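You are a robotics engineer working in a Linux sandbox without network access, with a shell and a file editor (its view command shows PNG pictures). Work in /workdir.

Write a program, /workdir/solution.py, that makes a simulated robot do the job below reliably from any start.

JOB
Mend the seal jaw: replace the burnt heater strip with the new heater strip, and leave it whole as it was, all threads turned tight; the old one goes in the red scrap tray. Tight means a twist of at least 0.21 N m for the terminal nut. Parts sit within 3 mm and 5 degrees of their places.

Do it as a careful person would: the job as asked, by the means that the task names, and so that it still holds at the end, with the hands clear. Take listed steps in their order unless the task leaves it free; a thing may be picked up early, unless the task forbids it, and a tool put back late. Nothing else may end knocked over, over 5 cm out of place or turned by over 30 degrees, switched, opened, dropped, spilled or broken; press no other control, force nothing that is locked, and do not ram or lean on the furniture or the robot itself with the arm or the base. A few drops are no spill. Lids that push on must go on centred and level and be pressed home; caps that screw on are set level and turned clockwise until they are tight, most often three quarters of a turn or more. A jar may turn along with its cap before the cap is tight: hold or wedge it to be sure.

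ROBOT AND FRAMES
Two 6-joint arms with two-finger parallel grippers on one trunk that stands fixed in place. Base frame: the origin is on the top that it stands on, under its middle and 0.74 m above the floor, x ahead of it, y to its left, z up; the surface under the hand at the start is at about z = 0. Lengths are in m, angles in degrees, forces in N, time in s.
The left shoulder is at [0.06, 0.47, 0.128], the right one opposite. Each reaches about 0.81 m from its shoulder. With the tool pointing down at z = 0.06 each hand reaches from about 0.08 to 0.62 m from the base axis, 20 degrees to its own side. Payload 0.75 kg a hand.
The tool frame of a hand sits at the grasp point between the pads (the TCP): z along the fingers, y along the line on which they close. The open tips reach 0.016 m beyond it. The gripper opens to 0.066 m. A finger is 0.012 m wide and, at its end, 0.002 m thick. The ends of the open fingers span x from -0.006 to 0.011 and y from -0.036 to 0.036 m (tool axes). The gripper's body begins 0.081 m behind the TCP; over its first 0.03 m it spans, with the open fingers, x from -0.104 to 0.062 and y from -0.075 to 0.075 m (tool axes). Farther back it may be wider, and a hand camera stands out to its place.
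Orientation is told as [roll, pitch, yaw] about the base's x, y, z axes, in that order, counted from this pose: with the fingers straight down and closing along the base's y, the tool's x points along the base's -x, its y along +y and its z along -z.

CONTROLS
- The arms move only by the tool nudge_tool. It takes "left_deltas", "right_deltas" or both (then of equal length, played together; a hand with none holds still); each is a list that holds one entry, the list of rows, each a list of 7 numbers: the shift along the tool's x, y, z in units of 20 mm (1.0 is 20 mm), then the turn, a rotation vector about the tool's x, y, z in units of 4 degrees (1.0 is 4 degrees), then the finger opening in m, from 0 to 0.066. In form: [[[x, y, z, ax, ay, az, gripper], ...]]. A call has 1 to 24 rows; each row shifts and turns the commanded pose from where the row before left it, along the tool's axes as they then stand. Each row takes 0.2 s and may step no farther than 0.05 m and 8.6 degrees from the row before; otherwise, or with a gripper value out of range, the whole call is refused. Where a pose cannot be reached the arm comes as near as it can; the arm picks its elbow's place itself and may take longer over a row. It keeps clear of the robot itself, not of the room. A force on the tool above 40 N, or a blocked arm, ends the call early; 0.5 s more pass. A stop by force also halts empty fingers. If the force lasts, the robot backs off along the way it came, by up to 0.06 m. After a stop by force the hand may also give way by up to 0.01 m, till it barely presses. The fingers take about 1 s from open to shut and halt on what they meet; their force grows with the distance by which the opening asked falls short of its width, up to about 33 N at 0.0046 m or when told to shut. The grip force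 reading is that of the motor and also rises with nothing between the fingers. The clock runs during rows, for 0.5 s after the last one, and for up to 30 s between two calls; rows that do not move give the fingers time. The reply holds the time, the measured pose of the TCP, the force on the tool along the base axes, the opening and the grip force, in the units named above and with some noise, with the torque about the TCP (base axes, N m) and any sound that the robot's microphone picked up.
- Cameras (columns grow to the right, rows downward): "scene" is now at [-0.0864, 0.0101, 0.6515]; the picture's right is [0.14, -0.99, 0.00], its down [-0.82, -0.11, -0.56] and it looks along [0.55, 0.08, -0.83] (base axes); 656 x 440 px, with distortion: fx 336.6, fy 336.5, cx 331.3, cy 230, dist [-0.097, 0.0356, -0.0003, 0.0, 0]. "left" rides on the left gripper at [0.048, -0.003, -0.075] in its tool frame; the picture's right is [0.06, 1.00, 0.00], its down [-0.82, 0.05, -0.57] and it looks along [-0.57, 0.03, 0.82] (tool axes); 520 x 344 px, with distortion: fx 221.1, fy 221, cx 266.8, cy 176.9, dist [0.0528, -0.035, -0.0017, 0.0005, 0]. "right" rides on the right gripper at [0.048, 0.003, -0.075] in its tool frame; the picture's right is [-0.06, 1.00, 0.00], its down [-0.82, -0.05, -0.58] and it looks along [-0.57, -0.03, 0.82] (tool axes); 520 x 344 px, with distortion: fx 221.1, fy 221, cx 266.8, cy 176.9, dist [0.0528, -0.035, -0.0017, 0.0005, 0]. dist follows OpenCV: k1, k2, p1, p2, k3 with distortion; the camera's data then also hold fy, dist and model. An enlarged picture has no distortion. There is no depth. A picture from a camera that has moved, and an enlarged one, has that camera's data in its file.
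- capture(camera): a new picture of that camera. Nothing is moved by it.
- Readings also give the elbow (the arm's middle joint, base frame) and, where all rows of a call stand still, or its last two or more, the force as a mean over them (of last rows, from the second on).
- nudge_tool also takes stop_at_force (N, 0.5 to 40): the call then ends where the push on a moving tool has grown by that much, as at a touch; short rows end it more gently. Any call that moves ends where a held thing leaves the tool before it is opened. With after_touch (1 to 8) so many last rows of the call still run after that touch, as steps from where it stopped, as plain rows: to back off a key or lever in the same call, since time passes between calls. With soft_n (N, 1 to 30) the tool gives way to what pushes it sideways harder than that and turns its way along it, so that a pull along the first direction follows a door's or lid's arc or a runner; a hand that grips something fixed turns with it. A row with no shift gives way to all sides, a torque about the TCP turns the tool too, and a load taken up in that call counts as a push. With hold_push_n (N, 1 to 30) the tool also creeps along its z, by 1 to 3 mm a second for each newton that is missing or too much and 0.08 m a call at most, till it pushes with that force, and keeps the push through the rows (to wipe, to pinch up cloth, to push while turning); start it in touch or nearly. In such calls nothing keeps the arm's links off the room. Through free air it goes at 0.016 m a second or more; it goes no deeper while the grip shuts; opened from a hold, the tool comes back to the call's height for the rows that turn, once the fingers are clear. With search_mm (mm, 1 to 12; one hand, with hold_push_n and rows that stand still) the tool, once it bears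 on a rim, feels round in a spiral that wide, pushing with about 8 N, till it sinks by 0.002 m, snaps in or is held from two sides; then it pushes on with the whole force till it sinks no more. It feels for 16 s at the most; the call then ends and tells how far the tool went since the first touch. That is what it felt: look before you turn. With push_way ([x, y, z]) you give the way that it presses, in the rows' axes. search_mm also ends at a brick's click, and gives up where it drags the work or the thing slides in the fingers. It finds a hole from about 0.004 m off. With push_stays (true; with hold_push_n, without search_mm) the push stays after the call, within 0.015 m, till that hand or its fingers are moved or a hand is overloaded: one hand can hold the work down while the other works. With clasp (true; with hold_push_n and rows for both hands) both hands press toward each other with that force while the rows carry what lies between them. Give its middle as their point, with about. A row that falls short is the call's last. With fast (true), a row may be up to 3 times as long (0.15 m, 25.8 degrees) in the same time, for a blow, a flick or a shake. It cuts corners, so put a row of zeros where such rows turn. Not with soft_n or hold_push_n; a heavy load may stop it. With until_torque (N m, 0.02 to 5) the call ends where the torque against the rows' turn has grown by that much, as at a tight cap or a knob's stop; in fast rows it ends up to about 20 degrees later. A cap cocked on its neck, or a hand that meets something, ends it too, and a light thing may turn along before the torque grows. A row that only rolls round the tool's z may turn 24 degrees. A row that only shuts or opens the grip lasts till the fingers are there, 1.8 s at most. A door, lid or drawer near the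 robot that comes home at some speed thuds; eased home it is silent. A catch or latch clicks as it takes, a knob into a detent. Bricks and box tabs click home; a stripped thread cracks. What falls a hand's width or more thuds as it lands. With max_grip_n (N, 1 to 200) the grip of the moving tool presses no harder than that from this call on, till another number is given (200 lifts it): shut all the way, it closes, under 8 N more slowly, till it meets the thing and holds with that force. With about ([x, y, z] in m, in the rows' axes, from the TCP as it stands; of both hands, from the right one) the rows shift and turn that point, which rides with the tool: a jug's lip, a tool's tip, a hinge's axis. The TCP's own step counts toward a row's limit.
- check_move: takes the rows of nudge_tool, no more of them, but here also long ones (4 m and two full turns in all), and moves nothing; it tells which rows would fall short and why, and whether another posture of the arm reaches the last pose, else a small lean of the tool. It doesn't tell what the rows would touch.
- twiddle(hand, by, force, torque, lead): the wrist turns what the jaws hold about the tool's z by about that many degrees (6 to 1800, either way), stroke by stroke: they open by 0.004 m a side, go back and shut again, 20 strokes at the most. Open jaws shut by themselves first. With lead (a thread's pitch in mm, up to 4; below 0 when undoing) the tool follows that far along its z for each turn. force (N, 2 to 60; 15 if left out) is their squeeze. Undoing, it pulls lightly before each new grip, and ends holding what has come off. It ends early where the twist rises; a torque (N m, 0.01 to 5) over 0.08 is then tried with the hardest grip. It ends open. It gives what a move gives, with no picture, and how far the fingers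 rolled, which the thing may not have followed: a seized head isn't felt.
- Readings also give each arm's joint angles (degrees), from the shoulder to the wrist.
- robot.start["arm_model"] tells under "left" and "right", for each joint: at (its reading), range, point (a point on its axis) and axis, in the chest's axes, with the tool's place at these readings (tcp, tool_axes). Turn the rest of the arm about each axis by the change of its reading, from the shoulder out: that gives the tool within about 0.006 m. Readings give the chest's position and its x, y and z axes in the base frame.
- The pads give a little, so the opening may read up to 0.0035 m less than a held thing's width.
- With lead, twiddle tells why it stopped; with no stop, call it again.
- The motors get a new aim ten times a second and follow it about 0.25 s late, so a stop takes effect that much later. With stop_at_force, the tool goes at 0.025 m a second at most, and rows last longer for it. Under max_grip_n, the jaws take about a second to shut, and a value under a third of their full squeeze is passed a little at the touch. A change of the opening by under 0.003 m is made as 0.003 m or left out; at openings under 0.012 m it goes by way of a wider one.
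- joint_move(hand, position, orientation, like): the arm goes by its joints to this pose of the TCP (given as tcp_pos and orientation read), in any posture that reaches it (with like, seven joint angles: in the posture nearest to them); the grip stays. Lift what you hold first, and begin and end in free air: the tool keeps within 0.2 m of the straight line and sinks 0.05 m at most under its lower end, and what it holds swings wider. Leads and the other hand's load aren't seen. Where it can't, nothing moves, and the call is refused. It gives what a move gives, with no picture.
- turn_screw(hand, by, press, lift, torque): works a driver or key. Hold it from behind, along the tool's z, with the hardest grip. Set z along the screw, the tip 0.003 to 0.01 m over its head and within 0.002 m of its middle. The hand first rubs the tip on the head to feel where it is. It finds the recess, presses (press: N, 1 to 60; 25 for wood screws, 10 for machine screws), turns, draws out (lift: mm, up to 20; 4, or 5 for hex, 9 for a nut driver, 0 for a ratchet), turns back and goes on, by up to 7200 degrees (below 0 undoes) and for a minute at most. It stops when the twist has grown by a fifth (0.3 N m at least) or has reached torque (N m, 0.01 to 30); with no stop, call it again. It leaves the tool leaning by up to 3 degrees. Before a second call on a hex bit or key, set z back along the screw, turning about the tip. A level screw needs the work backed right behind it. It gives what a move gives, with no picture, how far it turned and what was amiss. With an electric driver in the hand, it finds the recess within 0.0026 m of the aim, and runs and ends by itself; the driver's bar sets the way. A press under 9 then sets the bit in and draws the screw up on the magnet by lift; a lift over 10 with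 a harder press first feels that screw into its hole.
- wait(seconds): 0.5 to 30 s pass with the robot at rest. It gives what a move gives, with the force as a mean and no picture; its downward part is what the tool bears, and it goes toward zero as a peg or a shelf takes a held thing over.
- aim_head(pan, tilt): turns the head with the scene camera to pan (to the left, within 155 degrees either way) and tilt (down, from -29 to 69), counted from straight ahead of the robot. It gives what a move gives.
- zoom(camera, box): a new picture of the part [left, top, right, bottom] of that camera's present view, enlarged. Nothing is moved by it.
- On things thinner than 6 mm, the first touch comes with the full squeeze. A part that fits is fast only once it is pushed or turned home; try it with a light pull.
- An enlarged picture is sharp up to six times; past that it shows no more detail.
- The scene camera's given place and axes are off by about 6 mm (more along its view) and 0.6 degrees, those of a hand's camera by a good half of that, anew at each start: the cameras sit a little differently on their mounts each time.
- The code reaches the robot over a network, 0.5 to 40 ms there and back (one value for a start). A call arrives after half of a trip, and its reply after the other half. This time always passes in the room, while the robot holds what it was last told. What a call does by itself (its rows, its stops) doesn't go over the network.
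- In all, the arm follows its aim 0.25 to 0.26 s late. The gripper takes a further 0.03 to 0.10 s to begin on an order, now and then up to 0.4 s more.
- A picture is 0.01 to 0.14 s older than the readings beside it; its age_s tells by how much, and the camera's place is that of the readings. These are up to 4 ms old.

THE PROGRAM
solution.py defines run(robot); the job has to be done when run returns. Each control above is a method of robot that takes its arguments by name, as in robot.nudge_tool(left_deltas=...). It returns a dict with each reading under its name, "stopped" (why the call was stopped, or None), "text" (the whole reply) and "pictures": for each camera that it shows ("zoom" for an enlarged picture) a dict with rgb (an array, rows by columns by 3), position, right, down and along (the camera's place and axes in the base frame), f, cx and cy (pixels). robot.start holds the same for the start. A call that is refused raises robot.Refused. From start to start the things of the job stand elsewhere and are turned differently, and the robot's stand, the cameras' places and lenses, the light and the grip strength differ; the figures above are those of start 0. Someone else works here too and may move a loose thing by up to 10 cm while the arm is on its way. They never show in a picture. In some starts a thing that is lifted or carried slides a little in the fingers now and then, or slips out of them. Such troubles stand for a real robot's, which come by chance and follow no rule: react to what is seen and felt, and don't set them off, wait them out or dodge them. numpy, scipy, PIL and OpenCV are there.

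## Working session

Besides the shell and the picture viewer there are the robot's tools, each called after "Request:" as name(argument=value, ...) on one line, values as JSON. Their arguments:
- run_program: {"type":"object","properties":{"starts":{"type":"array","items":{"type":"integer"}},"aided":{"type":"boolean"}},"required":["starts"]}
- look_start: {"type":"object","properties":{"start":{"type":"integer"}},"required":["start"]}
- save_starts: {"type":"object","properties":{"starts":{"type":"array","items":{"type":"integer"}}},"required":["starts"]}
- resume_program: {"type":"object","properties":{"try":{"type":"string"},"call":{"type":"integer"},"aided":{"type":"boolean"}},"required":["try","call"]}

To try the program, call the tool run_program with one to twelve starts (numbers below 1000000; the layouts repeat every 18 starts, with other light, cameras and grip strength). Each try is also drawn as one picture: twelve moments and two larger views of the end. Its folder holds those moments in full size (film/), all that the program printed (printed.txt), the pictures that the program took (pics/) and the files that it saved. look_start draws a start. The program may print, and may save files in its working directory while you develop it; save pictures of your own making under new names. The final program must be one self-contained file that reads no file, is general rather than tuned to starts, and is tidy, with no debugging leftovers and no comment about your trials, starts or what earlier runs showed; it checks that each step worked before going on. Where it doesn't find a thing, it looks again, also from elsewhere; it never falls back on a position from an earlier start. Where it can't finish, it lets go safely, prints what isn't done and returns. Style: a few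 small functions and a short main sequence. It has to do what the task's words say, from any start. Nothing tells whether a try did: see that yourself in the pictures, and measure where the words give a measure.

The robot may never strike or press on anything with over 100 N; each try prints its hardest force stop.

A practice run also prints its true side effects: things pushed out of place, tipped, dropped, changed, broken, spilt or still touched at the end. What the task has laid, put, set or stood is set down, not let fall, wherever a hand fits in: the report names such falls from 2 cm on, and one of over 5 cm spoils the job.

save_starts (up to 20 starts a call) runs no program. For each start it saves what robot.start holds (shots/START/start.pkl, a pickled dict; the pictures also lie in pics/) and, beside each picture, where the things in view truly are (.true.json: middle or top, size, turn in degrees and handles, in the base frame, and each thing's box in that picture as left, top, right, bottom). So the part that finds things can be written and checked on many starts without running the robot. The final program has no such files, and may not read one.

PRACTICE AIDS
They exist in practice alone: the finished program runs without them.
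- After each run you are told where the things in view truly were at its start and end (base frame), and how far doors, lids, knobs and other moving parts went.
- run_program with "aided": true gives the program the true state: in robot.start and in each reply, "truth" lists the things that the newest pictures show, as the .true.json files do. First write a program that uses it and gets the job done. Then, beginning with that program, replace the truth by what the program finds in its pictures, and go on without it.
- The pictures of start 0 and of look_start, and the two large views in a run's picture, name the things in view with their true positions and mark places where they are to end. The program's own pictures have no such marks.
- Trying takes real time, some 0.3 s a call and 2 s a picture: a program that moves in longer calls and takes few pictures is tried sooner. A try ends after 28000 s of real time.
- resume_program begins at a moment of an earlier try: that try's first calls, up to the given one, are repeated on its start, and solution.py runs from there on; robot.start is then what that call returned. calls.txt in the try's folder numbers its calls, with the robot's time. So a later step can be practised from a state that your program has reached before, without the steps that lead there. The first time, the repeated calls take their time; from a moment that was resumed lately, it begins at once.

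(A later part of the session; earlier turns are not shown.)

```bash
cd /workdir/runs; grep -H "^DROP" 035*/notes.txt | cut -c1-300 | sed 's/notes.txt://'
```

```text
035_start108/DROP 34 new strip at [198. -50.  85.] now [('new heater strip', [0.197, -0.052, 0.005], -93.0, 0)]
035_start108/DROP 61 new strip at [198. -52.   9.] now [('new heater strip', [0.197, -0.052, 0.005], -92.0, 0)]
035_start108/DROP 146 left nut at [157. 153.  97.] now [('terminal nut', [0.13, 0.328, 0.008], -60.0, 0), ('terminal nut', [0.15, -0.05, 0.073], -90.0, 0)]
035_start108/DROP 166 left bush at [157. 151.  78.] now [('ceramic bush', [0.153, 0.141, 0.063], 176.0, 90), ('ceramic bush', [0.15, -0.05, 0.06], -90.0, 0)]
035_start108/DROP 225 right nut at [153. -48.  92.] now [('terminal nut', [0.13, 0.328, 0.008], -60.0, 0), ('terminal nut', [0.15, -0.05, 0.079], 31.0, 0)]
035_start110/DROP 63 left nut at [306. 183.  94.] now [('terminal nut', [0.3, 0.271, 0.008], -111.0, 0), ('terminal nut', [0.3, -0.05, 0.073], -90.0, 0)]
035_start110/DROP 137 right nut at [ 309. -159.   67.] now [('terminal nut', [0.3, 0.271, 0.008], -111.0, 0), ('terminal nut', [0.304, -0.166, 0.008], 38.0, 0)]
035_start110/DROP 162 right bush at [305. -44.  77.] now [('ceramic bush', [0.303, 0.329, 0.006], -90.0, 0), ('ceramic bush', [0.299, -0.05, 0.06], -78.0, 0)]
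035_start110/DROP 292 burnt strip at [306.  56.  71.] now [('burnt heater strip', [0.3, 0.051, 0.041], -90.0, 0)]
035_start110/DROP 450 cover at [407.  70.  39.] now [('seal cover', [0.402, 0.062, 0.011], -90.0, 0)]
035_start111/DROP 63 left nut at [228. 116.  92.] now [('terminal nut', [0.215, 0.109, 0.008], -105.0, 0), ('terminal nut', [0.2, -0.2, 0.073], -90.0, 0)]
035_start111/DROP 247 frame at [204. -93.  64.] now [('clamp frame', [0.2, -0.1, 0.05], -90.0, 0)]
035_start111/DROP 393 cover at [206. -91.  66.] now [('seal cover', [0.201, -0.099, 0.047], -90.0, 0)]
035_start111/DROP 478 burnt strip at [204. -93.  45.] now [('burnt heater strip', [0.2, -0.099, 0.041], -90.0, 0)]
035_start111/DROP 542 burnt strip at [205. -93.  44.] now [('burnt heater strip', [0.2, -0.099, 0.041], -90.0, 0)]
035_start111/DROP 606 burnt strip at [204. -93.  44.] now [('burnt heater strip', [0.199, -0.099, 0.041], -90.0, 0)]
035_start113/DROP 66 left nut at [243. 212.  97.] now [('terminal nut', [0.258, 0.272, 0.008], 5.0, 0), ('terminal nut', [0.25, -0.05, 0.073], -90.0, 0)]
035_start113/DROP 87 left bush at [217. 204.  90.] now [('ceramic bush', [0.222, 0.201, 0.009], -95.0, 90), ('ceramic bush', [0.25, -0.05, 0.06], -90.0, 0)]
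035_start113/DROP 205 frame at [243.  55.  60.] now [('clamp frame', [0.25, 0.049, 0.05], -90.0, 0)]
035_start113/DROP 299 cover at [347.  66.  45.] now [('seal cover', [0.354, 0.062, 0.011], -90.0, 0)]
035_start113/DROP 337 burnt strip at [242.  55.  48.] now [('burnt heater strip', [0.25, 0.051, 0.041], -90.0, 0)]
035_start115/DROP 64 left nut at [292. 217.  33.] now [('terminal nut', [0.302, 0.219, 0.008], -104.0, 0), ('terminal nut', [0.3, -0.1, 0.073], -90.0, 0)]
035_start115/DROP 86 left bush at [231. 200.  27.] now [('ceramic bush', [0.241, 0.201, 0.006], -90.0, 0), ('ceramic bush', [0.3, -0.1, 0.06], -90.0, 0)]
035_start115/DROP 387 cover at [ 190. -150.   43.] now [('seal cover', [0.2, -0.147, 0.011], -86.0, 0)]
035_start115/DROP 485 right bush at [ 370. -165.   47.] now [('ceramic bush', [0.241, 0.201, 0.006], -90.0, 0), ('ceramic bush', [0.418, -0.163, 0.006], -94.0, 0)]
035_start115/DROP 540 left bush at [289. 100.  73.] now [('ceramic bush', [0.281, 0.193, 0.006], 158.0, 180), ('ceramic bush', [0.3, -0.099, 0.06], -92.0, 0)]
035_start121/DROP 85 left bush at [294. -13.  89.] now [('ceramic bush', [0.332, 0.048, 0.009], -55.0, 90), ('ceramic bush', [0.3, -0.2, 0.06], -90.0, 0)]
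035_start121/DROP 143 right nut at [ 311. -386.   91.] now [('terminal nut', [0.297, 0.116, 0.008], -116.0, 0), ('terminal nut', [0.319, -0.375, 0.008], 57.0, 0)]
035_start121/DROP 200 frame at [ 292. -113.   64.] now [('clamp frame', [0.3, -0.101, 0.05], -90.0, 0)]
035_start121/DROP 514 burnt strip at [ 292. -112.   56.] now [('burnt heater strip', [0.3, -0.1, 0.041], -90.0, 0)]
```

```bash
cd /workdir/runs/035_start108; grep -n "DROP 225" notes.txt; awk '/DROP 225/{f=1} f' notes.txt | cut -c1-260 | head -70
```

```text
107:DROP 225 right nut at [153. -48.  92.] now [('terminal nut', [0.13, 0.328, 0.008], -60.0, 0), ('terminal nut', [0.15, -0.05, 0.079], 31.0, 0)]
DROP 225 right nut at [153. -48.  92.] now [('terminal nut', [0.13, 0.328, 0.008], -60.0, 0), ('terminal nut', [0.15, -0.05, 0.079], 31.0, 0)]
TROUBLE 226 the right nut is not in the fingers
  [231] t=378.6 TRAY share 0.95 x [ 1.2   0.16  0.11 -0.   -0.22 -0.34] sd [0.55 0.51 0.98 0.24 0.34 0.14]
  [232] t=378.6 STRIP share 0.95 x [ 3.47  1.7  -0.35  0.01  0.18 -0.62] sd [0.59 0.2  1.04 0.49 0.48 0.28]
  [233] t=378.6 BUSH_FROM_AFAR share 0.62 x [ 0.53  0.09 -0.05 -0.    0.05  0.01] sd [2.27 0.95 1.88 0.5  0.49 2.44]
  [234] t=378.6 NUT share 0.48 x [ 0.03 -1.96  0.13 -0.03 -0.02  0.01] sd [2.02 0.42 2.13 0.5  0.49 2.43]
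  [235] t=378.6 NUT share 0.09 x [-3.45  1.36 -0.01 -0.   -0.01 -0.02] sd [2.13 1.33 1.83 0.5  0.5  2.49]
  [236] t=378.6 NUT share 0.16 x [-0.04 -3.57  0.01  0.01 -0.    0.01] sd [2.21 0.99 1.91 0.5  0.5  2.48]
  [237] t=378.6 NUT share 0.22 x [3.94 1.39 0.01 0.01 0.02 0.  ] sd [2.32 0.77 1.96 0.5  0.5  2.49]
  [238] t=378.6 NUT share 0.34 x [-6.4  -3.88 -0.07  0.01  0.01 -0.07] sd [2.26 0.64 1.92 0.5  0.48 2.47]
  [239] t=378.6 NUT share 0.25 x [ 5.1  -1.1   0.02  0.01  0.02 -0.01] sd [2.3  0.45 2.01 0.5  0.5  2.48]
spot right nut None
  [240] t=378.6 NUT share 1.00 x [ 0.08  0.14 -0.49 -0.03  0.02 -0.12] sd [0.77 1.17 2.15 0.49 0.49 2.3 ]
  [243] t=383.5 NUT share 0.47 x [ 0.29  0.69 -0.17 -0.02  0.04  0.04] sd [2.01 0.53 2.09 0.5  0.48 2.45]
  [244] t=383.5 NUT share 0.07 x [-4.29 -0.68 -0.01  0.   -0.01 -0.  ] sd [2.16 1.28 1.84 0.5  0.5  2.49]
  [245] t=383.5 NUT share 0.16 x [-3.2  -1.49  0.01  0.   -0.01 -0.02] sd [2.23 0.96 1.92 0.5  0.5  2.48]
  [246] t=383.5 NUT share 0.49 x [-1.74 -3.98  0.23  0.03 -0.01 -0.01] sd [2.09 0.22 2.14 0.49 0.49 2.46]
  [247] t=383.5 NUT share 0.32 x [-14.58   1.37  -0.01   0.01  -0.03   0.05] sd [2.26 0.44 1.95 0.5  0.49 2.46]
  [248] t=383.5 NUT share 0.27 x [ 4.08 -2.55  0.01  0.02  0.01  0.02] sd [2.3  0.41 2.   0.5  0.5  2.48]
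spot right nut None
  [251] t=387.3 NUT share 0.56 x [-0.12  0.59  0.05 -0.03  0.01 -0.01] sd [2.04 0.31 2.09 0.5  0.48 2.44]
  [252] t=387.3 NUT share 0.15 x [-6.66 -1.14 -0.02  0.   -0.03 -0.  ] sd [2.21 0.99 1.88 0.5  0.5  2.48]
  [253] t=387.3 NUT share 0.20 x [ 2.44  0.73  0.01  0.01  0.01 -0.  ] sd [2.28 0.87 1.92 0.5  0.5  2.49]
  [254] t=387.3 NUT share 0.44 x [-6.39 -1.22  0.    0.03 -0.03 -0.01] sd [1.95 0.41 2.04 0.49 0.48 2.41]
  [255] t=387.3 NUT share 0.40 x [-15.25   0.59  -0.1    0.01  -0.01   0.08] sd [2.23 0.7  1.9  0.5  0.49 2.47]
  [256] t=387.3 NUT share 0.27 x [ 5.59 -2.03  0.02  0.02  0.02 -0.04] sd [2.3  0.51 1.97 0.5  0.5  2.48]
spot right nut None
  [259] t=393.4 BASE+BURNT+COVER+FRAME+B share 0.96 x [ 0.55 -0.14  0.13 -0.12  0.09  0.07] sd [0.15 0.1  0.29 0.15 0.13 0.06]
  [259] t=393.4 NUT share 0.95 x [-0.12  0.17 -0.85 -0.55  0.19 -0.03] sd [0.34 0.47 0.7  1.33 1.45 1.88]
  [259] t=393.4 NUT share 0.94 x [ 0.05 -0.37 -7.89 -0.92 -0.17  0.14] sd [0.35 0.5  0.73 1.33 1.45 1.88]
found on jaw [-0.12  0.17 -0.85 -0.55  0.19 -0.03]
fetch right nut right [ 5.5   5.5  89.88]
  [262] t=396.3 BASE+BURNT+COVER+FRAME+B share 0.97 x [ 0.14  0.15 -0.34 -0.05  0.02 -0.1 ] sd [0.07 0.09 0.24 0.11 0.07 0.07]
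  [265] t=398.6 BASE+BURNT+COVER+FRAME+B share 0.96 x [-0.49  0.07 -0.   -0.05  0.07  0.  ] sd [0.07 0.08 0.19 0.09 0.07 0.06]
!! 268 ['time: 406.4', "right joints allow a turn about the tool's z of: [140.0, 0.0]", 'stopped in row 5 (right hand): the held thing left the tool; the commanded pose is now the measured one']
SLIP right nut from [153.07 -47.87  72.  ] at [129.32 -45.43  74.57] now [('terminal nut', [0.13, 0.328, 0.008], -60.0, 0), ('terminal nut', [0.15, -0.05, 0.079], -30.0, 0)]
regain refused
TROUBLE 272 the right nut is not in the fingers
!! 274 ['time: 409.8', "right hand out of reach, approached as far as the arm can: row 1 (row 1: the arm would meet the robot's body; short by 0.04 m and 2.0 degrees)", "right joints allow a turn about the tool's z of: [140.0, 0.0]"]
regain refused
TROUBLE 274 the right arm was stopped on its way
!! 275 ['time: 410.6', "right hand out of reach, approached as far as the arm can: row 1 (row 1: the arm would meet the robot's body; short by 0.041 m and 2.0 degrees)", "right joints allow a turn about the tool's z of: [140.0, 0.0]"]
regain refused
TROUBLE 275 the right arm was stopped on its way
!! 276 ['time: 411.4', "right hand out of reach, approached as far as the arm can: row 1 (row 1: the arm would meet the robot's body; short by 0.041 m and 2.0 degrees)", "right joints allow a turn about the tool's z of: [140.0, 0.0]"]
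regain refused
TROUBLE 276 the right arm was stopped on its way
!! 277 ['time: 412.3', "right hand out of reach, approached as far as the arm can: row 1 (row 1: the arm would meet the robot's body; short by 0.039 m and 2.0 degrees)", "right joints allow a turn about the tool's z of: [140.0, 0.0]"]
regain refused
TROUBLE 277 the right arm was stopped on its way
!! 278 ['time: 413.1', "right hand out of reach, approached as far as the arm can: row 1 (row 1: the arm would meet the robot's body; short by 0.041 m and 2.0 degrees)", "right joints allow a turn about the tool's z of: [140.0, 0.0]"]
regain refused
TROUBLE 278 the right arm was stopped on its way
!! 279 ['time: 413.9', "right hand out of reach, approached as far as the arm can: row 1 (row 1: the arm would meet the robot's body; short by 0.039 m and 2.0 degrees)", "right joints allow a turn about the tool's z of: [140.0, 0.0]"]
regain refused
TROUBLE 279 the right arm was stopped on its way
!! 280 ['time: 414.7', "right hand out of reach, approached as far as the arm can: row 1 (row 1: the arm would meet the robot's body; short by 0.039 m and 2.0 degrees)", "right joints allow a turn about the tool's z of: [140.0, 0.0]"]
regain refused
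TROUBLE 280 the right arm was stopped on its way
!! 281 ['time: 415.6', "right hand out of reach, approached as far as the arm can: row 1 (row 1: the arm would meet the robot's body; short by 0.041 m and 2.0 degrees)", "right joints allow a turn about the tool's z of: [140.0, 0.0]"]
regain refused
TROUBLE 281 the right arm was stopped on its way
!! 282 ['time: 416.4', "right hand out of reach, approached as far as the arm can: row 1 (row 1: the arm would meet the robot's body; short by 0.04 m and 2.0 degrees)", "right joints allow a turn about the tool's z of: [140.0, 0.0]"]
regain refused
TROUBLE 282 the right arm was stopped on its way
!! 283 ['time: 417.2', "right hand out of reach, approached as far as the arm can: row 1 (row 1: the arm would meet the robot's body; short by 0.04 m and 2.0 degrees)", "right joints allow a turn about the tool's z of: [140.0, 0.0]"]
regain refused
TROUBLE 283 the right arm was stopped on its way
!! 284 ['time: 418.0', "right hand out of reach, approached as far as the arm can: row 1 (row 1: the arm would meet the robot's body; short by 0.04 m and 2.0 degrees)", "right joints allow a turn about the tool's z of: [140.0, 0.0]"]
regain refused
```

```bash
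cd /workdir/runs/035_start108; sed -n 222,290p calls.txt | cut -c1-220
```

```text
222 369.8 s nudge_tool
223 371.1 s nudge_tool
224 371.2 s capture
225 371.2 s capture
226 372.4 s nudge_tool
227 373.3 s nudge_tool
228 377.5 s nudge_tool
229 378.6 s aim_head
230 378.6 s capture
231 378.7 s zoom
232 379.1 s zoom
233 379.4 s zoom
234 380.0 s zoom
235 380.3 s zoom
236 380.6 s zoom
237 380.9 s zoom
238 381.2 s zoom
239 381.6 s zoom
240 381.9 s zoom
241 383.5 s aim_head
242 383.5 s capture
243 383.8 s zoom
244 384.1 s zoom
245 384.3 s zoom
246 384.6 s zoom
247 384.9 s zoom
248 385.3 s zoom
249 387.3 s aim_head
250 387.3 s capture
251 387.5 s zoom
252 387.8 s zoom
253 388.1 s zoom
254 388.4 s zoom
255 388.6 s zoom
256 389.0 s zoom
257 393.4 s nudge_tool
258 393.4 s capture
259 393.5 s zoom
260 396.3 s nudge_tool
261 396.3 s capture
262 396.3 s zoom
263 398.6 s nudge_tool
264 398.6 s capture
265 398.7 s zoom
266 401.0 s nudge_tool
267 404.5 s nudge_tool
268 406.4 s nudge_tool
269 406.4 s capture
270 408.0 s wait
271 408.0 s capture
272 408.0 s capture
273 409.0 s nudge_tool
274 409.8 s nudge_tool
275 410.6 s nudge_tool
276 411.4 s nudge_tool
277 412.3 s nudge_tool
278 413.1 s nudge_tool
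279 413.9 s nudge_tool
280 414.7 s nudge_tool
281 415.6 s nudge_tool
282 416.4 s nudge_tool
283 417.2 s nudge_tool
284 418.0 s nudge_tool
285 418.9 s nudge_tool
```

```bash
cd /workdir; cat > solution.py <<'E'
def run(robot):
    print(robot.start["text"])
E
grep -n "^stroke" runs/035_start108/notes.txt | tail -8; grep -n "^fetch" runs/035_start108/notes.txt
```

```text
96:stroke 1142 29.3 [ 0.78  0.8  17.99] -0.01
97:stroke 1305 28.1 [ 0.79  0.91 18.03] -0.02
98:stroke 1468 29.3 [ 0.8   1.72 17.87] -0.03
99:stroke 1631 28.1 [ 0.7   1.62 18.31] -0.02
100:stroke 1795 29.3 [ 0.89  1.43 18.67] -0.12
101:stroke 1957 28.4 [ 1.16  0.76 18.96] -0.1
102:stroke 2121 29.3 [ 0.98  0.83 18.67] 0.04
105:stroke 2284 29.0 [ 1.97  0.36 21.81] -0.01
43:fetch left nut left [ -0.  -0. -90.]
70:fetch left bush left [ -0.  -0. -90.]
87:fetch right nut right [ 5.5   5.5  89.88]
138:fetch right nut right [ 5.5   5.5  89.88]
```

Request:
resume_program(try="035_start108", call=268, aided=true)

```text
start 108: the program ran to its end; ended at 406 s after 0 calls; force stops 0; side effects: sj nut1 is still touched; picture: runs/036_start108/film.png
truly, at the start (base frame, m): new heater strip middle [0.148, -0.249, 0.005], turned -117.0 degrees; seal cover middle [0.15, 0.05, 0.047], turned -90.0 degrees; clamp frame middle [0.15, 0.05, 0.05], turned -90.0 degrees; terminal nut middle [0.15, 0.15, 0.073], turned -90.0 degrees; terminal nut middle [0.15, -0.05, 0.073], turned -90.0 degrees; red scrap tray top [0.26, 0.33, 0.004], turned -90.0 degrees; leaflet middle [0.446, -0.069, 0.133], turned -83.0 degrees; red scrap tray middle [0.26, 0.33, 0.015], turned -90.0 degrees
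truly, at the end (base frame, m): new heater strip middle [0.265, 0.002, 0.005], turned -89.0 degrees; seal cover middle [0.15, 0.05, 0.047], turned -90.0 degrees; clamp frame middle [0.15, 0.05, 0.05], turned -90.0 degrees; ceramic bush middle [0.153, 0.141, 0.063], turned 176.0 degrees; terminal nut middle [0.13, 0.328, 0.008], turned -60.0 degrees; terminal nut middle [0.15, -0.05, 0.079], turned -30.0 degrees; red scrap tray top [0.26, 0.33, 0.004], turned -90.0 degrees; red scrap tray middle [0.26, 0.33, 0.015], turned -90.0 degrees; leaflet middle [0.446, -0.069, 0.133], turned -83.0 degrees
time: 406.4
left_tcp_pos: [0.241, 0.3568, 0.2512]
left_orientation: [-2.4, 3.4, 2.1]
left_ft_force: [0.2, -1.3, 0.0]
left_wrist_torque: [0.03, -0.01, 0.01]
left_opening: 0.0159
left_grip_force: 0.0
left_joint angles: [28.5, -26.3, 0.0, 111.2, 3.8, 96.9, 31.0]
left_elbow: [-0.0101, 0.508, 0.4228]
right_tcp_pos: [0.1267, -0.0424, 0.0958]
right_orientation: [5.0, 4.4, 42.5]
right_ft_force: [0.2, 2.4, 0.3]
right_wrist_torque: [0.04, -0.09, 0.03]
right_opening: 0.0
right_grip_force: 22.9
right_joint angles: [78.0, 18.5, 0.0, 90.9, 7.1, 71.4, 33.4]
right_elbow: [0.0909, -0.322, 0.394]
right joints allow a turn about the tool's z of: [140.0, 0.0]
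chest position: [0.0, 0.0, 0.128]
chest axes: [[1.0, 0.0, 0.0], [0.0, 1.0, 0.0], [0.0, 0.0, 1.0]]
head pan, tilt: [-30.0, 58.0]
stopped in row 5 (right hand): the held thing left the tool; the commanded pose is now the measured one
```

Request:
resume_program(try="035_start108", call=267, aided=true)

```text
start 108: the program ran to its end; ended at 404 s after 0 calls; force stops 0; side effects: sj nut1 is still touched; picture: runs/037_start108/film.png
truly, at the start (base frame, m): new heater strip middle [0.148, -0.249, 0.005], turned -117.0 degrees; seal cover middle [0.15, 0.05, 0.047], turned -90.0 degrees; clamp frame middle [0.15, 0.05, 0.05], turned -90.0 degrees; terminal nut middle [0.15, 0.15, 0.073], turned -90.0 degrees; terminal nut middle [0.15, -0.05, 0.073], turned -90.0 degrees; red scrap tray top [0.26, 0.33, 0.004], turned -90.0 degrees; leaflet middle [0.446, -0.069, 0.133], turned -83.0 degrees; red scrap tray middle [0.26, 0.33, 0.015], turned -90.0 degrees
truly, at the end (base frame, m): new heater strip middle [0.265, 0.002, 0.005], turned -89.0 degrees; seal cover middle [0.15, 0.05, 0.047], turned -90.0 degrees; clamp frame middle [0.15, 0.05, 0.05], turned -90.0 degrees; ceramic bush middle [0.153, 0.141, 0.063], turned 176.0 degrees; ceramic bush middle [0.15, -0.05, 0.06], turned -90.0 degrees; terminal nut middle [0.13, 0.328, 0.008], turned -60.0 degrees; terminal nut middle [0.15, -0.05, 0.079], turned 32.0 degrees; red scrap tray top [0.26, 0.33, 0.004], turned -90.0 degrees; red scrap tray middle [0.26, 0.33, 0.015], turned -90.0 degrees; leaflet middle [0.446, -0.069, 0.133], turned -83.0 degrees
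time: 404.5
left_tcp_pos: [0.2409, 0.3568, 0.2512]
left_orientation: [-2.4, 3.4, 2.1]
left_ft_force: [0.2, -1.3, 0.0]
left_mean force: [0.21, -0.09, 0.08]
left_wrist_torque: [-0.01, -0.02, 0.0]
left_opening: 0.0159
left_grip_force: 0.2
left_joint angles: [28.5, -26.3, 0.0, 111.2, 3.8, 96.9, 31.0]
left_elbow: [-0.0101, 0.508, 0.423]
right_tcp_pos: [0.1494, -0.0453, 0.0935]
right_orientation: [-4.7, 2.9, -70.5]
right_ft_force: [0.4, 4.1, 0.0]
right_mean force: [0.58, 2.42, -0.61]
right_wrist_torque: [-0.23, 0.01, 0.01]
right_opening: 0.0284
right_grip_force: 32.6
right_joint angles: [75.6, 18.6, 0.0, 91.1, 5.9, 70.6, 143.9]
right_elbow: [0.098, -0.323, 0.3931]
right joints allow a turn about the tool's z of: [30.0, -320.0]
chest position: [0.0, 0.0, 0.128]
chest axes: [[1.0, 0.0, 0.0], [0.0, 1.0, 0.0], [0.0, 0.0, 1.0]]
head pan, tilt: [-30.0, 58.0]
```

```bash
cd /workdir/runs/035_start108; ls pics | grep -E "^(26[4-9]|27[0-2])"; python3 - <<'E'
import cv2,glob,numpy as np
f=[glob.glob(f'pics/{k}_*.png')[0] for k in (264,269,271)]
ims=[cv2.imread(x) for x in f]
cv2.imwrite('/workdir/pics/m.png',np.hstack(ims))
E
```

```text
265_scene.json
265_scene.png
266_zoom.json
266_zoom.png
267_zoom.json
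267_zoom.png
268_zoom.json
268_zoom.png
269_zoom.json
269_zoom.png
270_zoom.json
270_zoom.png
271_zoom.json
271_zoom.png
272_zoom.json
272_zoom.pngTraceback (most recent call last):
  File "<stdin>", line 2, in <module>
IndexError: list index out of range
```

View /workdir/pics/m.png

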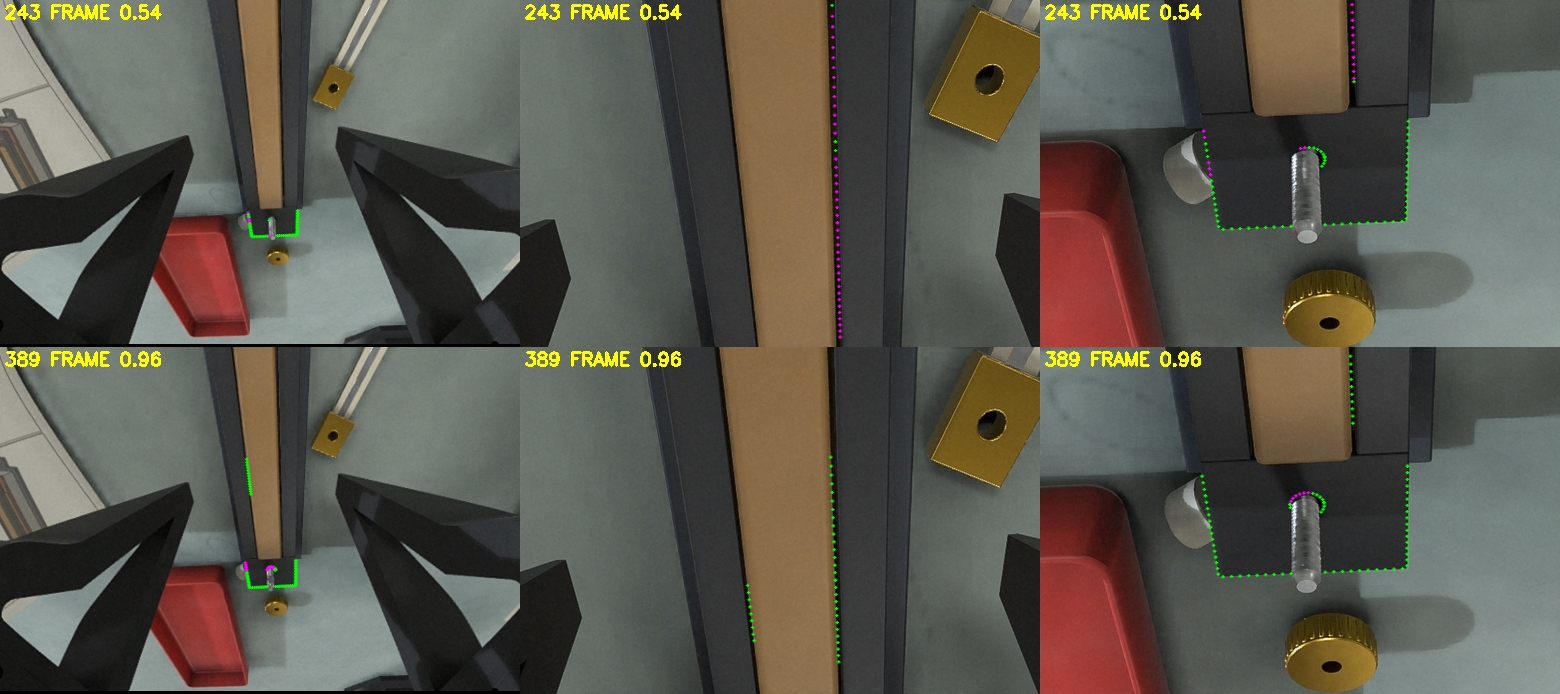

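```bash
cd /workdir/runs/035_start121; awk '/DROP 514/{f=1} f' notes.txt | grep -vE "^\s+\[[0-9]+\] t=[0-9.]+ (TRAY|NUT|BUSH|STRIP|COVER|FRAME)" | cut -c1-230 | head -90
```

```text
DROP 514 burnt strip at [ 292. -112.   56.] now [('burnt heater strip', [0.3, -0.1, 0.041], -90.0, 0)]
TROUBLE 515 the burnt strip is not in the fingers
  [521] t=637.6 BURNT share 0.35 x [ 5.07  1.03  0.13 -0.08 -0.02  1.41] sd [2.25 0.6  1.63 0.48 0.49 0.71]
  [522] t=637.6 BURNT share 0.18 x [-1.06 -1.21 -0.01 -0.06 -0.01  1.82] sd [1.65 0.89 2.02 0.46 0.49 0.4 ]
  [523] t=637.6 BURNT share 0.14 x [-0.96  0.05  0.02 -0.08 -0.02  1.81] sd [1.7  1.38 2.08 0.45 0.49 0.39]
  [524] t=637.6 BURNT share 0.14 x [-0.03  1.57 -0.12 -0.04 -0.02  1.83] sd [1.71 1.07 2.09 0.46 0.5  0.4 ]
  [525] t=637.6 BURNT share 0.15 x [-0.05  3.86 -0.24 -0.23 -0.    4.91] sd [2.39 1.1  1.67 0.46 0.49 0.73]
  [526] t=637.6 BURNT share 0.15 x [-1.3  -2.17  0.09 -0.1  -0.02  1.79] sd [1.65 1.42 2.01 0.42 0.49 0.37]
spot burnt strip None
  [536] t=647.7 BURNT share 0.19 x [ 2.68  0.24  0.06 -0.04 -0.01  1.92] sd [1.51 0.96 2.5  0.5  0.5  0.43]
  [537] t=647.7 BURNT share 0.32 x [ 4.99 -0.35 -0.02 -0.06 -0.03  1.07] sd [2.25 0.59 1.57 0.48 0.49 0.73]
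  [538] t=647.7 BURNT share 0.13 x [ 3.94  0.86  0.16 -0.04 -0.01  1.61] sd [1.47 1.05 2.42 0.49 0.5  0.44]
  [539] t=647.7 BURNT share 0.00 x [-0.05 -0.64  0.04 -0.03 -0.    1.27] sd [1.55 2.29 2.58 0.5  0.5  0.59]
  [540] t=647.7 BURNT share 0.21 x [-1.48 -3.72  0.16 -0.11 -0.01  1.81] sd [1.65 1.21 1.97 0.41 0.49 0.37]
  [541] t=647.7 BURNT share 0.21 x [-2.02 -0.75  0.05 -0.09 -0.02  1.81] sd [1.65 1.33 1.97 0.4  0.49 0.36]
spot burnt strip None
  [544] t=656.2 BURNT share 0.16 x [-4.04  1.65 -0.07  0.   -0.   -1.54] sd [1.09 2.37 1.83 0.39 0.5  0.3 ]
  [545] t=656.2 BURNT share 0.34 x [ 3.48  0.63  0.08 -0.08 -0.03  1.38] sd [2.41 0.77 1.74 0.48 0.49 0.7 ]
  [546] t=656.2 BURNT share 0.02 x [-4.92 -1.67  0.01 -0.04 -0.   -1.33] sd [1.16 4.04 1.9  0.49 0.5  0.46]
  [547] t=656.2 BURNT share 0.11 x [-2.04  2.85  0.01 -0.03 -0.   -0.64] sd [1.16 2.59 1.82 0.43 0.5  0.41]
  [548] t=656.2 BURNT share 0.01 x [-1.58 -0.87  0.03 -0.01 -0.    0.65] sd [1.02 3.62 1.93 0.48 0.5  0.42]
  [549] t=656.2 BURNT share 0.41 x [-14.18  -3.3   -0.03   0.11  -0.04  -1.84] sd [2.24 0.56 1.59 0.48 0.49 0.72]
spot burnt strip None
  [553] t=666.4 BASE share 0.97 x [-1.77 -0.89 -2.77 -0.47  0.18 -0.01] sd [0.08 0.5  0.3  0.22 0.13 0.04]
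  [553] t=666.4 BURNT share 0.99 x [-0.22  0.12  1.37 -0.67 -0.06  0.  ] sd [0.1  0.88 1.23 0.68 1.12 0.08]
  [553] t=666.4 BURNT share 0.36 x [-2.45  1.23  0.4   0.92  0.01  0.03] sd [0.17 2.08 1.94 1.26 1.83 0.15]
  [553] t=666.4 BURNT share 0.72 x [ 0.12  0.39 -1.74  0.17  0.73  0.28] sd [0.12 1.32 1.8  1.11 1.38 0.09]
  [553] t=666.4 BURNT share 0.43 x [ 0.3   1.98  2.1   1.8  -0.1  -0.4 ] sd [0.15 1.7  2.13 1.43 1.75 0.13]
found on jaw [-0.21  0.12  1.37 -0.67 -0.06  0.  ]
fetch burnt strip left [-12.56 -12.56 -89.36]
  [558] t=677.1 BASE+BURNT share 0.97 x [-0.28  0.5  -0.03  0.   -0.14 -0.05] sd [0.06 0.54 0.29 0.19 0.11 0.05]
  [562] t=679.4 BASE+BURNT share 0.97 x [ 0.04 -0.08 -0.02 -0.02  0.04  0.06] sd [0.04 0.5  0.15 0.12 0.1  0.03]
touch 1.6069377403211362 [-0.57 -0.73  1.62 -0.42 -0.02  0.06]
shut burnt strip 13.299999999999999 [ 1.53  0.   18.62] [ 0.51  0.6  -0.  ]
  [574] t=692.0 BURNT share 0.96 x [ 0.01  0.1   0.12  0.63  0.   -0.15] sd [0.05 0.74 0.39 0.26 0.2  0.05]
  [574] t=692.0 BURNT share 0.96 x [ 0.    0.13  0.25  0.71  0.   -0.15] sd [0.05 1.1  0.44 0.3  0.2  0.05]
   draw [37.17 39.63] -0.0 0 [-0.39  0.15 -6.27  0.07  0.1   0.37]
  [578] t=694.5 BURNT share 0.95 x [ 0.02 -0.03 -0.09  0.16  0.01 -0.01] sd [0.05 0.76 0.4  0.26 0.2  0.05]
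  [578] t=694.5 BURNT share 0.95 x [ 0.02 -0.2  -0.09  0.19  0.   -0.01] sd [0.05 1.13 0.45 0.31 0.2  0.05]
   draw [37.04 39.37] 0.6 0.0 [-0.39  0.07 -9.43  0.51  0.28  0.31]
  [582] t=697.0 BURNT share 0.96 x [-0.02  0.04 -0.    0.16  0.    0.02] sd [0.05 0.74 0.39 0.26 0.2  0.05]
  [582] t=697.0 BURNT share 0.96 x [-0.02  0.06  0.02  0.18  0.    0.02] sd [0.05 1.1  0.44 0.3  0.2  0.05]
   draw [36.89 39.08] 0.8 0.0 [-0.29  0.04 -9.38  0.47  0.56  0.33]
  [586] t=699.4 BURNT share 0.94 x [-0.01  0.01  0.1   0.09 -0.    0.02] sd [0.05 0.75 0.4  0.26 0.2  0.05]
  [586] t=699.4 BURNT share 0.94 x [-0.01  0.03  0.11  0.09  0.    0.01] sd [0.05 1.13 0.44 0.3  0.2  0.05]
   draw [36.84 39.01] 1.0 0.0 [-0.31  0.08 -9.24  0.54  0.27  0.3 ]
  [590] t=701.8 BURNT share 0.94 x [ 0.02 -0.1   0.01  0.18 -0.    0.  ] sd [0.05 0.75 0.4  0.26 0.2  0.05]
  [590] t=701.8 BURNT share 0.95 x [ 0.01 -0.32  0.01  0.22 -0.    0.01] sd [0.05 1.12 0.44 0.3  0.2  0.05]
   draw [37.09 39.2 ] 1.0 0.0 [-0.32  0.07 -8.97  0.43  0.26  0.29]
  [594] t=704.2 BURNT share 0.94 x [ 0.   -0.01 -0.03  0.2  -0.    0.03] sd [0.05 0.75 0.4  0.26 0.2  0.05]
  [594] t=704.2 BURNT share 0.95 x [ 0.01 -0.09 -0.01  0.23 -0.    0.03] sd [0.05 1.1  0.44 0.31 0.2  0.05]
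   draw [37.27 39.38] 1.2 0.0 [-0.32  0.12 -8.95  0.41  0.35  0.25]
  [598] t=706.7 BURNT share 0.93 x [-0.02 -0.03  0.05  0.07 -0.01  0.08] sd [0.05 0.76 0.4  0.27 0.2  0.05]
  [598] t=706.7 BURNT share 0.93 x [-0.03 -0.19  0.14  0.15 -0.01  0.08] sd [0.05 1.16 0.46 0.32 0.2  0.05]
   draw [37.28 39.66] 1.4 0.0 [-0.32  0.06 -9.03  0.61  0.34  0.15]
  [602] t=709.1 BURNT share 0.92 x [ 0.04  0.02 -0.34  1.03  0.    0.09] sd [0.05 0.76 0.38 0.25 0.2  0.05]
  [602] t=709.1 BURNT share 0.92 x [ 0.04 -0.26 -0.38  1.08  0.    0.1 ] sd [0.05 1.16 0.42 0.29 0.2  0.05]
   draw [37.27 41.89] 1.5 0.0 [-0.34  0.15 -7.87  0.29  0.14  0.09]
  [606] t=711.6 BURNT share 0.94 x [-0.01 -0.07 -0.09  0.58 -0.   -0.02] sd [0.05 0.75 0.37 0.25 0.2  0.05]
  [606] t=711.6 BURNT share 0.93 x [-0.   -0.29 -0.08  0.64 -0.   -0.02] sd [0.05 1.13 0.41 0.29 0.2  0.05]
   draw [37.46 42.35] 2.5 -1.2 [-0.25  1.16 -9.65  0.82  0.4   0.09]
  [610] t=714.1 BURNT share 0.94 x [-0.01 -0.02  0.1  -0.3   0.   -0.04] sd [0.05 0.76 0.37 0.26 0.2  0.05]
  [610] t=714.1 BURNT share 0.94 x [-0.01  0.01  0.1  -0.32 -0.   -0.04] sd [0.05 1.16 0.41 0.3  0.2  0.05]
   draw [36.49 38.59] 3.1 -2.4 [  0.23   2.32 -12.57   0.91   0.47   0.02]
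  [614] t=716.5 BURNT share 0.93 x [ 0.    0.05 -0.15  0.41 -0.    0.  ] sd [0.05 0.76 0.37 0.25 0.2  0.05]
  [614] t=716.5 BURNT share 0.94 x [-0.    0.02 -0.15  0.42 -0.    0.  ] sd [0.05 1.15 0.41 0.29 0.2  0.05]
   draw [36.51 40.72] 2.8 -2.4 [-0.27  2.19 -7.6   0.8   0.2   0.12]
  [618] t=719.0 BURNT share 0.93 x [-0.01 -0.04  0.02  0.05 -0.    0.02] sd [0.05 0.76 0.37 0.26 0.2  0.05]
  [618] t=719.0 BURNT share 0.93 x [-0.01 -0.09  0.02  0.06 -0.    0.02] sd [0.05 1.15 0.41 0.3  0.2  0.05]
   draw [38.33 41.34] 3.2 -2.4 [ 0.02  1.17 -8.52  0.81  0.37 -0.04]
  [622] t=721.5 BURNT share 0.95 x [ 0.01  0.02 -0.13  0.9   0.   -0.04] sd [0.05 0.77 0.36 0.24 0.2  0.05]
  [622] t=721.5 BURNT share 0.94 x [ 0.01 -0.15 -0.07  0.98  0.   -0.03] sd [0.05 1.16 0.4  0.29 0.2  0.05]
   draw [36.76 42.89] 3.3 -2.4 [-0.38  2.27 -9.01  0.86  0.28  0.18]
  [626] t=723.8 BURNT share 0.93 x [-0.01 -0.15  0.13 -0.88 -0.01  0.03] sd [0.05 0.77 0.37 0.26 0.2  0.05]
  [626] t=723.8 BURNT share 0.93 x [-0.01 -0.19  0.05 -0.94 -0.01  0.02] sd [0.05 1.17 0.41 0.3  0.2  0.05]
   draw [38.87 39.17] 4.2 -3.0 [  0.17   2.03 -11.49   0.96   0.34   0.11]
lift [ 6.18  1.84 17.11 -1.03 -0.91 -0.5 ] 13.299999999999999
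TROUBLE 629 the burnt strip is stuck
  [634] t=735.5 BURNT share 0.07 x [ 1.66  2.52  0.    0.07 -0.01  3.43] sd [1.03 2.72 1.85 0.44 0.5  0.47]
  [635] t=735.5 BURNT share 0.14 x [-2.11  1.46 -0.07  0.05 -0.01  0.66] sd [0.99 2.9  1.89 0.47 0.5  0.42]
  [636] t=735.5 BURNT share 0.20 x [-2.74 -1.27  0.01  0.31 -0.04 -5.78] sd [2.27 0.79 1.67 0.48 0.49 0.68]
  [637] t=735.5 BURNT share 0.23 x [-5.75 -1.71  0.01  0.01 -0.01  0.41] sd [0.99 2.42 1.8  0.39 0.5  0.34]
  [638] t=735.5 BURNT share 0.10 x [-1.28 -1.43  0.05  0.05  0.    3.55] sd [1.06 2.89 1.92 0.46 0.5  0.48]
  [639] t=735.5 BURNT share 0.22 x [-1.12  0.1   0.09 -0.08 -0.01  1.8 ] sd [1.68 0.94 2.06 0.46 0.49 0.4 ]
spot burnt strip None
spot left bush None
  [655] t=749.1 BURNT share 0.31 x [-3.07  2.68  0.07  0.35 -0.04 -6.2 ] sd [2.39 0.76 1.69 0.48 0.49 0.71]
  [656] t=749.1 BURNT share 0.21 x [ 2.71 -0.09  0.04 -0.04 -0.01  2.03] sd [1.44 1.09 2.42 0.5  0.5  0.42]
  [657] t=749.1 BURNT share 0.18 x [-1.84 -0.33 -0.13 -0.02 -0.03  1.88] sd [1.65 1.38 1.98 0.4  0.49 0.36]
  [658] t=749.1 BURNT share 0.09 x [ 3.99 -2.09  0.1  -0.04 -0.01  1.67] sd [1.52 0.95 2.48 0.49 0.5  0.45]
```

```bash
cd /workdir/dev; cat off.py; cat t32.py; cat e25.py; mkdir -p old/v31; cp geo.py shapes.py parts.py vision.py arm.py job.py main.py old/v31/
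```

```text
import pickle,sys
for f in 'geo shapes parts vision arm job dbg'.split(): exec(open(f'/workdir/dev/{f}.py').read())
def mkview(d):
    v=View.__new__(View); v.__dict__.update(d); v.rgb=v.rgb.astype(np.float32); v.tones=tones(v.rgb); return v
def loadlog(*runs): return [e for r in runs for e in pickle.load(open(f'/workdir/runs/{r}/log.pkl','rb'))['log']]
def groups(e): return [[(globals()[n] if n!='?' else fingers(e['opening']),T) for n,T in g] for g in e['seen']]
def mkarm(k,side):
    class R: start=pickle.load(open(f'/workdir/shots/{k}/start.pkl','rb'))
    return Arm(R,side)
exec(open('off.py').read())
import glob,re
ims=[]
for run,call,at in (('035_start121',86,(332,48,9)),('035_start108',167,(153,141,63)),('035_start113',88,(222,201,9)),('035_start111',752,(221,-299,11)),('035_start110',163,(300,-50,60)),('035_start121',86,(642,-132,6))):
    pics=sorted(glob.glob(f'../runs/{run}/pics/*.png')); calls=[l.split() for l in open(f'../runs/{run}/calls.txt')]
    calls=[c for c in calls if c[0].isdigit()]
    n=sum(c[3] in('capture','zoom') for c in calls if int(c[0])<=call)
    print(run,len(pics),sum(c[3] in('capture','zoom') for c in calls),n)
    extra=len(pics)-sum(c[3] in('capture','zoom') for c in calls)
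    later=[p for p in pics[n+extra:] if p.endswith('scene.png')]
    v=View(loadpic(later[0])); c=v.pixels(carry(inv(v.told),[at]))[0].round().astype(int); print(later[0],c)
    im=cv2.resize(v.rgb[c[1]-40:c[1]+40,c[0]-60:c[0]+60].astype(np.uint8),None,fx=4,fy=4,interpolation=cv2.INTER_CUBIC); ims.append(im)
    hand=[p for p in pics[:n+extra] if p.endswith(('left.png','right.png'))][-1]; ims.append(loadpic(hand)['rgb'])
sheet(ims,'../pics/m.png',4)
def run(robot):
    robot=SPY.setup(robot); bench=restore('/workdir/runs/030_start28/state335.pkl'); T=bench.T
    try:
        print(persist(bench,put_on,T['cover']))
    finally:
        print("".join(l[:200] for l in open("notes.txt") if not l.startswith("  ["))); dump()
```

```bash
cd /workdir/runs; for r in 035_start121 025_start9 030_start27 030_start31 035_start115; do echo $r; awk '/^fetch burnt/{f=1} /^(down|DROP|TROUBLE)/{if(f)exit} f' $r/notes.txt | grep -E "^(fetch|   draw|lift|shut|touch)" | cut -c1-150; done; grep -E "^(down|lift|TROUBLE|found|DROP)" 035_start121/notes.txt | cut -c1-170 | head -60
```

```text
035_start121
fetch burnt strip left [-12.56 -12.56 -89.36]
touch 1.5832800451178386 [-0.44 -0.66  1.57 -0.57  0.01  0.01]
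shut burnt strip 13.299999999999999 [ 1.45  0.   18.6 ] [-0.02 -0.31  0.03]
   draw [36.16 41.29] -0.0 0 [-0.28 -0.2  -6.27  0.32  0.13  0.06]
   draw [35.89 38.39] 1.2 -1.2 [ -0.12   1.09 -12.23   0.67   0.2    0.19]
   draw [39.52 41.53] 1.2 -1.2 [-0.01  0.87 -5.93  0.63  0.19 -0.1 ]
   draw [43.16 45.03] 1.2 -1.2 [ 0.2   0.37 -5.57  0.47  0.19  0.11]
   draw [45.28 46.8 ] 1.2 -1.2 [ 0.4   0.03 -7.15  0.44  0.09  0.24]
   draw [48.6  50.06] 1.2 -1.2 [ 0.23  0.75 -5.76  0.35  0.28 -0.1 ]
   draw [50.2  52.15] 1.3 -1.2 [-0.37  1.01 -7.26  0.51 -0.    0.28]
025_start9
fetch burnt strip left [-12.56 -12.56 -89.36]
touch [ 1.87 -0.    1.24 -0.27 -0.24  0.01]
shut burnt strip 13.100000000000001 [ 0.73  0.   18.46] [-1.85 -0.52  0.41]
lift 0 [ 1.34 -0.49  7.9  -0.62 -0.24 -0.09] 13.100000000000001
lift 4 [-0.06  2.29 -2.16  0.28  0.14 -0.04] 13.100000000000001
030_start27
fetch burnt strip left [-12.56 -12.56 -89.36]
touch 1.313531664476379 [ 0.64 -0.28  1.4  -0.61 -0.1  -0.32]
touch 1.3042618421261238 [ 0.05 -0.48  1.6  -0.61 -0.11 -0.22]
touch 1.3131202519918475 [ 0.56 -0.48  1.41 -0.51 -0.2  -0.28]
shut burnt strip 13.0 [ 1.23  0.   18.5 ] [-0.31 -0.3  -0.01]
   draw [38.83 40.97] -0.0 0 [-0.71  0.57 -5.09  0.51  0.23  0.02]
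   draw [42.56 44.17] 0.1 0.0 [-0.7   0.82 -5.47  0.41  0.15 -0.05]
   draw [42.65 44.62] 0.2 0.0 [-0.7   0.7  -8.48  0.46  0.15 -0.04]
   draw [44.02 45.13] 0.3 0.0 [-0.91  0.65 -7.95  0.26 -0.03 -0.09]
   draw [47.97 49.2 ] 0.3 0.0 [-0.9   0.82 -4.47  0.23  0.16 -0.04]
   draw [46.45 47.69] 0.4 0.0 [ -0.71   0.58 -10.03   0.35   0.07  -0.12]
   draw [48.21 51.38] 0.5 0.0 [-0.79  0.57 -5.72  0.36  0.16 -0.04]
   draw [45.99 53.88] 1.0 0.0 [-0.51  0.59 -8.79  0.6   0.17  0.05]
   draw [47.37 54.61] 2.7 -1.2 [ -0.46   1.81 -10.13   0.65   0.24   0.1 ]
   draw [51.97 54.86] 4.1 -2.4 [-0.27  1.7  -8.6   0.56  0.11  0.23]
   draw [51.49 53.87] 4.3 -2.4 [-0.    1.41 -9.64  0.62  0.13  0.02]
   draw [51.63 53.75] 4.4 -2.4 [ 0.28  1.49 -8.65  0.58  0.22  0.28]
   draw [49.23 51.35] 4.4 -2.4 [ -0.23   1.59 -10.93   0.6    0.13   0.21]
   draw [52.71 54.82] 4.4 -2.4 [ 0.08  1.98 -5.03  0.61  0.14 -0.08]
lift [ 0.81 -2.02  5.32 -0.62 -0.14 -0.03] 13.0
030_start31
fetch burnt strip left [-12.56 -12.56 -89.36]
touch 1.5003224520853493 [ 0.77 -0.61  1.5  -0.45 -0.17  0.14]
touch 1.5077614700279796 [ 0.86 -0.7   1.59 -0.63 -0.18 -0.16]
touch 1.5174108873577623 [ 1.04 -0.81  1.62 -0.84 -0.29  0.15]
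shut burnt strip 13.100000000000001 [ 1.62  0.   18.59] [-1.21 -0.6  -0.11]
   draw [37.56 42.09] -0.0 0 [-0.74 -0.01 -5.67  0.43  0.25  0.1 ]
   draw [38.08 40.36] 0.9 -1.2 [ -0.49   0.73 -10.77   0.7    0.14   0.19]
   draw [39.81 41.87] 0.8 -1.2 [ 0.21  0.65 -7.43  0.56  0.04  0.22]
   draw [40.53 42.66] 0.8 -1.2 [-0.37  0.95 -8.18  0.6   0.22 -0.23]
   draw [44.81 47.05] 0.9 -1.2 [ 0.04  0.64 -4.84  0.51  0.03 -0.16]
   draw [48.22 50.56] 1.0 -1.2 [ 0.15  0.39 -5.82  0.62  0.13  0.23]
   draw [52.2 54.2] 1.0 -1.2 [ 0.78  0.59 -5.46  0.58  0.32 -0.01]
   draw [47.99 50.95] 1.0 -1.2 [ -0.63   1.28 -12.8    0.86   0.33   0.08]
   draw [51.14 53.17] 1.0 -1.2 [ 0.26  0.48 -6.91  0.56  0.03  0.06]
   draw [52.12 54.17] 1.0 -1.2 [-0.33  0.58 -8.16  0.58  0.22  0.01]
   draw [56.6  58.26] 1.0 -1.2 [ 0.38  0.48 -4.85  0.49  0.22  0.03]
   draw [60.83 62.86] 1.0 -1.2 [ 0.5   0.56 -4.53  0.58  0.03  0.02]
   draw [62.26 64.12] 1.0 -1.2 [ 0.31  0.76 -7.73  0.57  0.13  0.09]
   draw [65.01 66.93] 1.0 -1.2 [ 0.12  0.57 -6.28  0.53  0.03  0.13]
lift [ 0.2  -0.14 -0.38 -0.29 -0.03  0.04] 13.100000000000001
035_start115
fetch burnt strip left [ -0.  -0. -90.]
touch 0.03899827635299147 [-0.49 -0.42  0.04 -0.17 -0.02 -0.09]
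shut burnt strip 13.299999999999999 [ 0.42  0.   16.04] [-0.2  -0.    0.01]
   draw [40.58 42.14] 0.0 0 [ 0.39  0.43 -3.01  0.23  0.08 -0.03]
   draw [43.89 45.94] 0.2 0.0 [ 0.07  0.36 -5.33  0.55  0.28 -0.05]
   draw [53.22 53.54] 0.3 0.0 [-0.14  0.05 -0.73 -0.02  0.09 -0.06]
   draw [57.43 58.62] 0.4 0.0 [-0.05 -0.28 -3.94  0.19  0.09 -0.09]
   draw [61.45 63.19] 0.5 0.0 [ 0.04 -0.33 -4.81  0.44  0.19 -0.11]
   draw [68.03 68.78] 0.6 0.0 [ 1.03 -0.85 -3.29  0.2  -0.    0.08]
   draw [69.81 71.55] 0.6 0.0 [ 0.02  0.14 -6.56  0.51  0.3  -0.04]
   draw [77.35 78.35] 0.6 0.0 [ 1.   -1.06 -2.15  0.29  0.1  -0.17]
lift [ 0.02  0.3   3.04 -0.1  -0.    0.04] 13.299999999999999
lift [ 0.19 -0.51  0.52 -0.1  -0.2  -0.01] 28.299999999999997
down left nut [290. 105.   0.] -0.0 [-0.28  0.44 -3.    0.24  0.12  0.  ] 28.299999999999997
DROP 85 left bush at [294. -13.  89.] now [('ceramic bush', [0.332, 0.048, 0.009], -55.0, 90), ('ceramic bush', [0.3, -0.2, 0.06], -90.0, 0)]
TROUBLE 86 the left bush is not in the fingers
lift [-0.5  -0.91 -1.95 -0.31  0.19 -0.11] 28.9
DROP 143 right nut at [ 311. -386.   91.] now [('terminal nut', [0.297, 0.116, 0.008], -116.0, 0), ('terminal nut', [0.319, -0.375, 0.008], 57.0, 0)]
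TROUBLE 144 the right nut is not in the fingers
lift [ 0.36 -0.1  -0.46 -0.33  0.15 -0.15] 16.1
down right bush [ 295. -325.    0.] -0.0 [-0.5   0.72 -3.46 -0.01  0.17  0.2 ] 16.1
DROP 200 frame at [ 292. -113.   64.] now [('clamp frame', [0.3, -0.101, 0.05], -90.0, 0)]
TROUBLE 201 the frame is not in the fingers
TROUBLE 243 the frame is lost
found on jaw [-1.7  -2.47 16.43 -6.89 -0.32 -0.73]
TROUBLE 292 the frame is not where it was
found on jaw [-1.35  1.85 12.88 -6.95 -0.22 -0.44]
TROUBLE 347 the frame is not in the fingers
found on jaw [ 0.48 -1.77 -1.12  1.31 -0.07  0.45]
lift [-0.14 -0.15  3.    0.47 -0.32 -0.23] 43.2
down frame [ 395. -260.    0.] -0.0 [-0.66 -0.84 -9.02 -0.13  0.19 -0.29] 43.2
TROUBLE 417 something lies where the frame was to go
lift [ 0.87 -0.2   2.36  0.29 -0.33 -0.08] 43.2
down frame [ 355. -495.    0.] -90.00000000000001 [-0.39  0.32 -9.01  0.02  0.3  -1.29] 43.2
TROUBLE 423 something lies where the frame was to go
lift [-0.95  0.75 -0.64 -0.07 -0.05 -0.26] 43.2
down frame [ 345. -440.    0.] -90.00000000000001 [-1.6  -0.36 -6.63 -0.08  0.25 -0.28] 43.2
lift [-0.02 -0.8   2.7   0.22 -0.17 -0.03] 19.2
down cover [ 395. -225.    0.] -0.0 [-2.41 -1.6  -5.09 -0.35  0.32 -0.16] 19.2
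DROP 514 burnt strip at [ 292. -112.   56.] now [('burnt heater strip', [0.3, -0.1, 0.041], -90.0, 0)]
TROUBLE 515 the burnt strip is not in the fingers
found on jaw [-0.21  0.12  1.37 -0.67 -0.06  0.  ]
lift [ 6.18  1.84 17.11 -1.03 -0.91 -0.5 ] 13.299999999999999
TROUBLE 629 the burnt strip is stuck
TROUBLE 673 the burnt strip is lost
TROUBLE 717 the burnt strip is lost
found on jaw [-15.26  -0.22  16.95 -10.44  -0.93   8.55]
TROUBLE 775 a place is out of reach
TROUBLE 775 a place is out of reach
TROUBLE 775 a place is out of reach
TROUBLE 775 a place is out of reach
TROUBLE 775 a place is out of reach
TROUBLE 775 a place is out of reach
TROUBLE 775 a place is out of reach
TROUBLE 775 a place is out of reach
TROUBLE 775 a place is out of reach
TROUBLE 775 a place is out of reach
```

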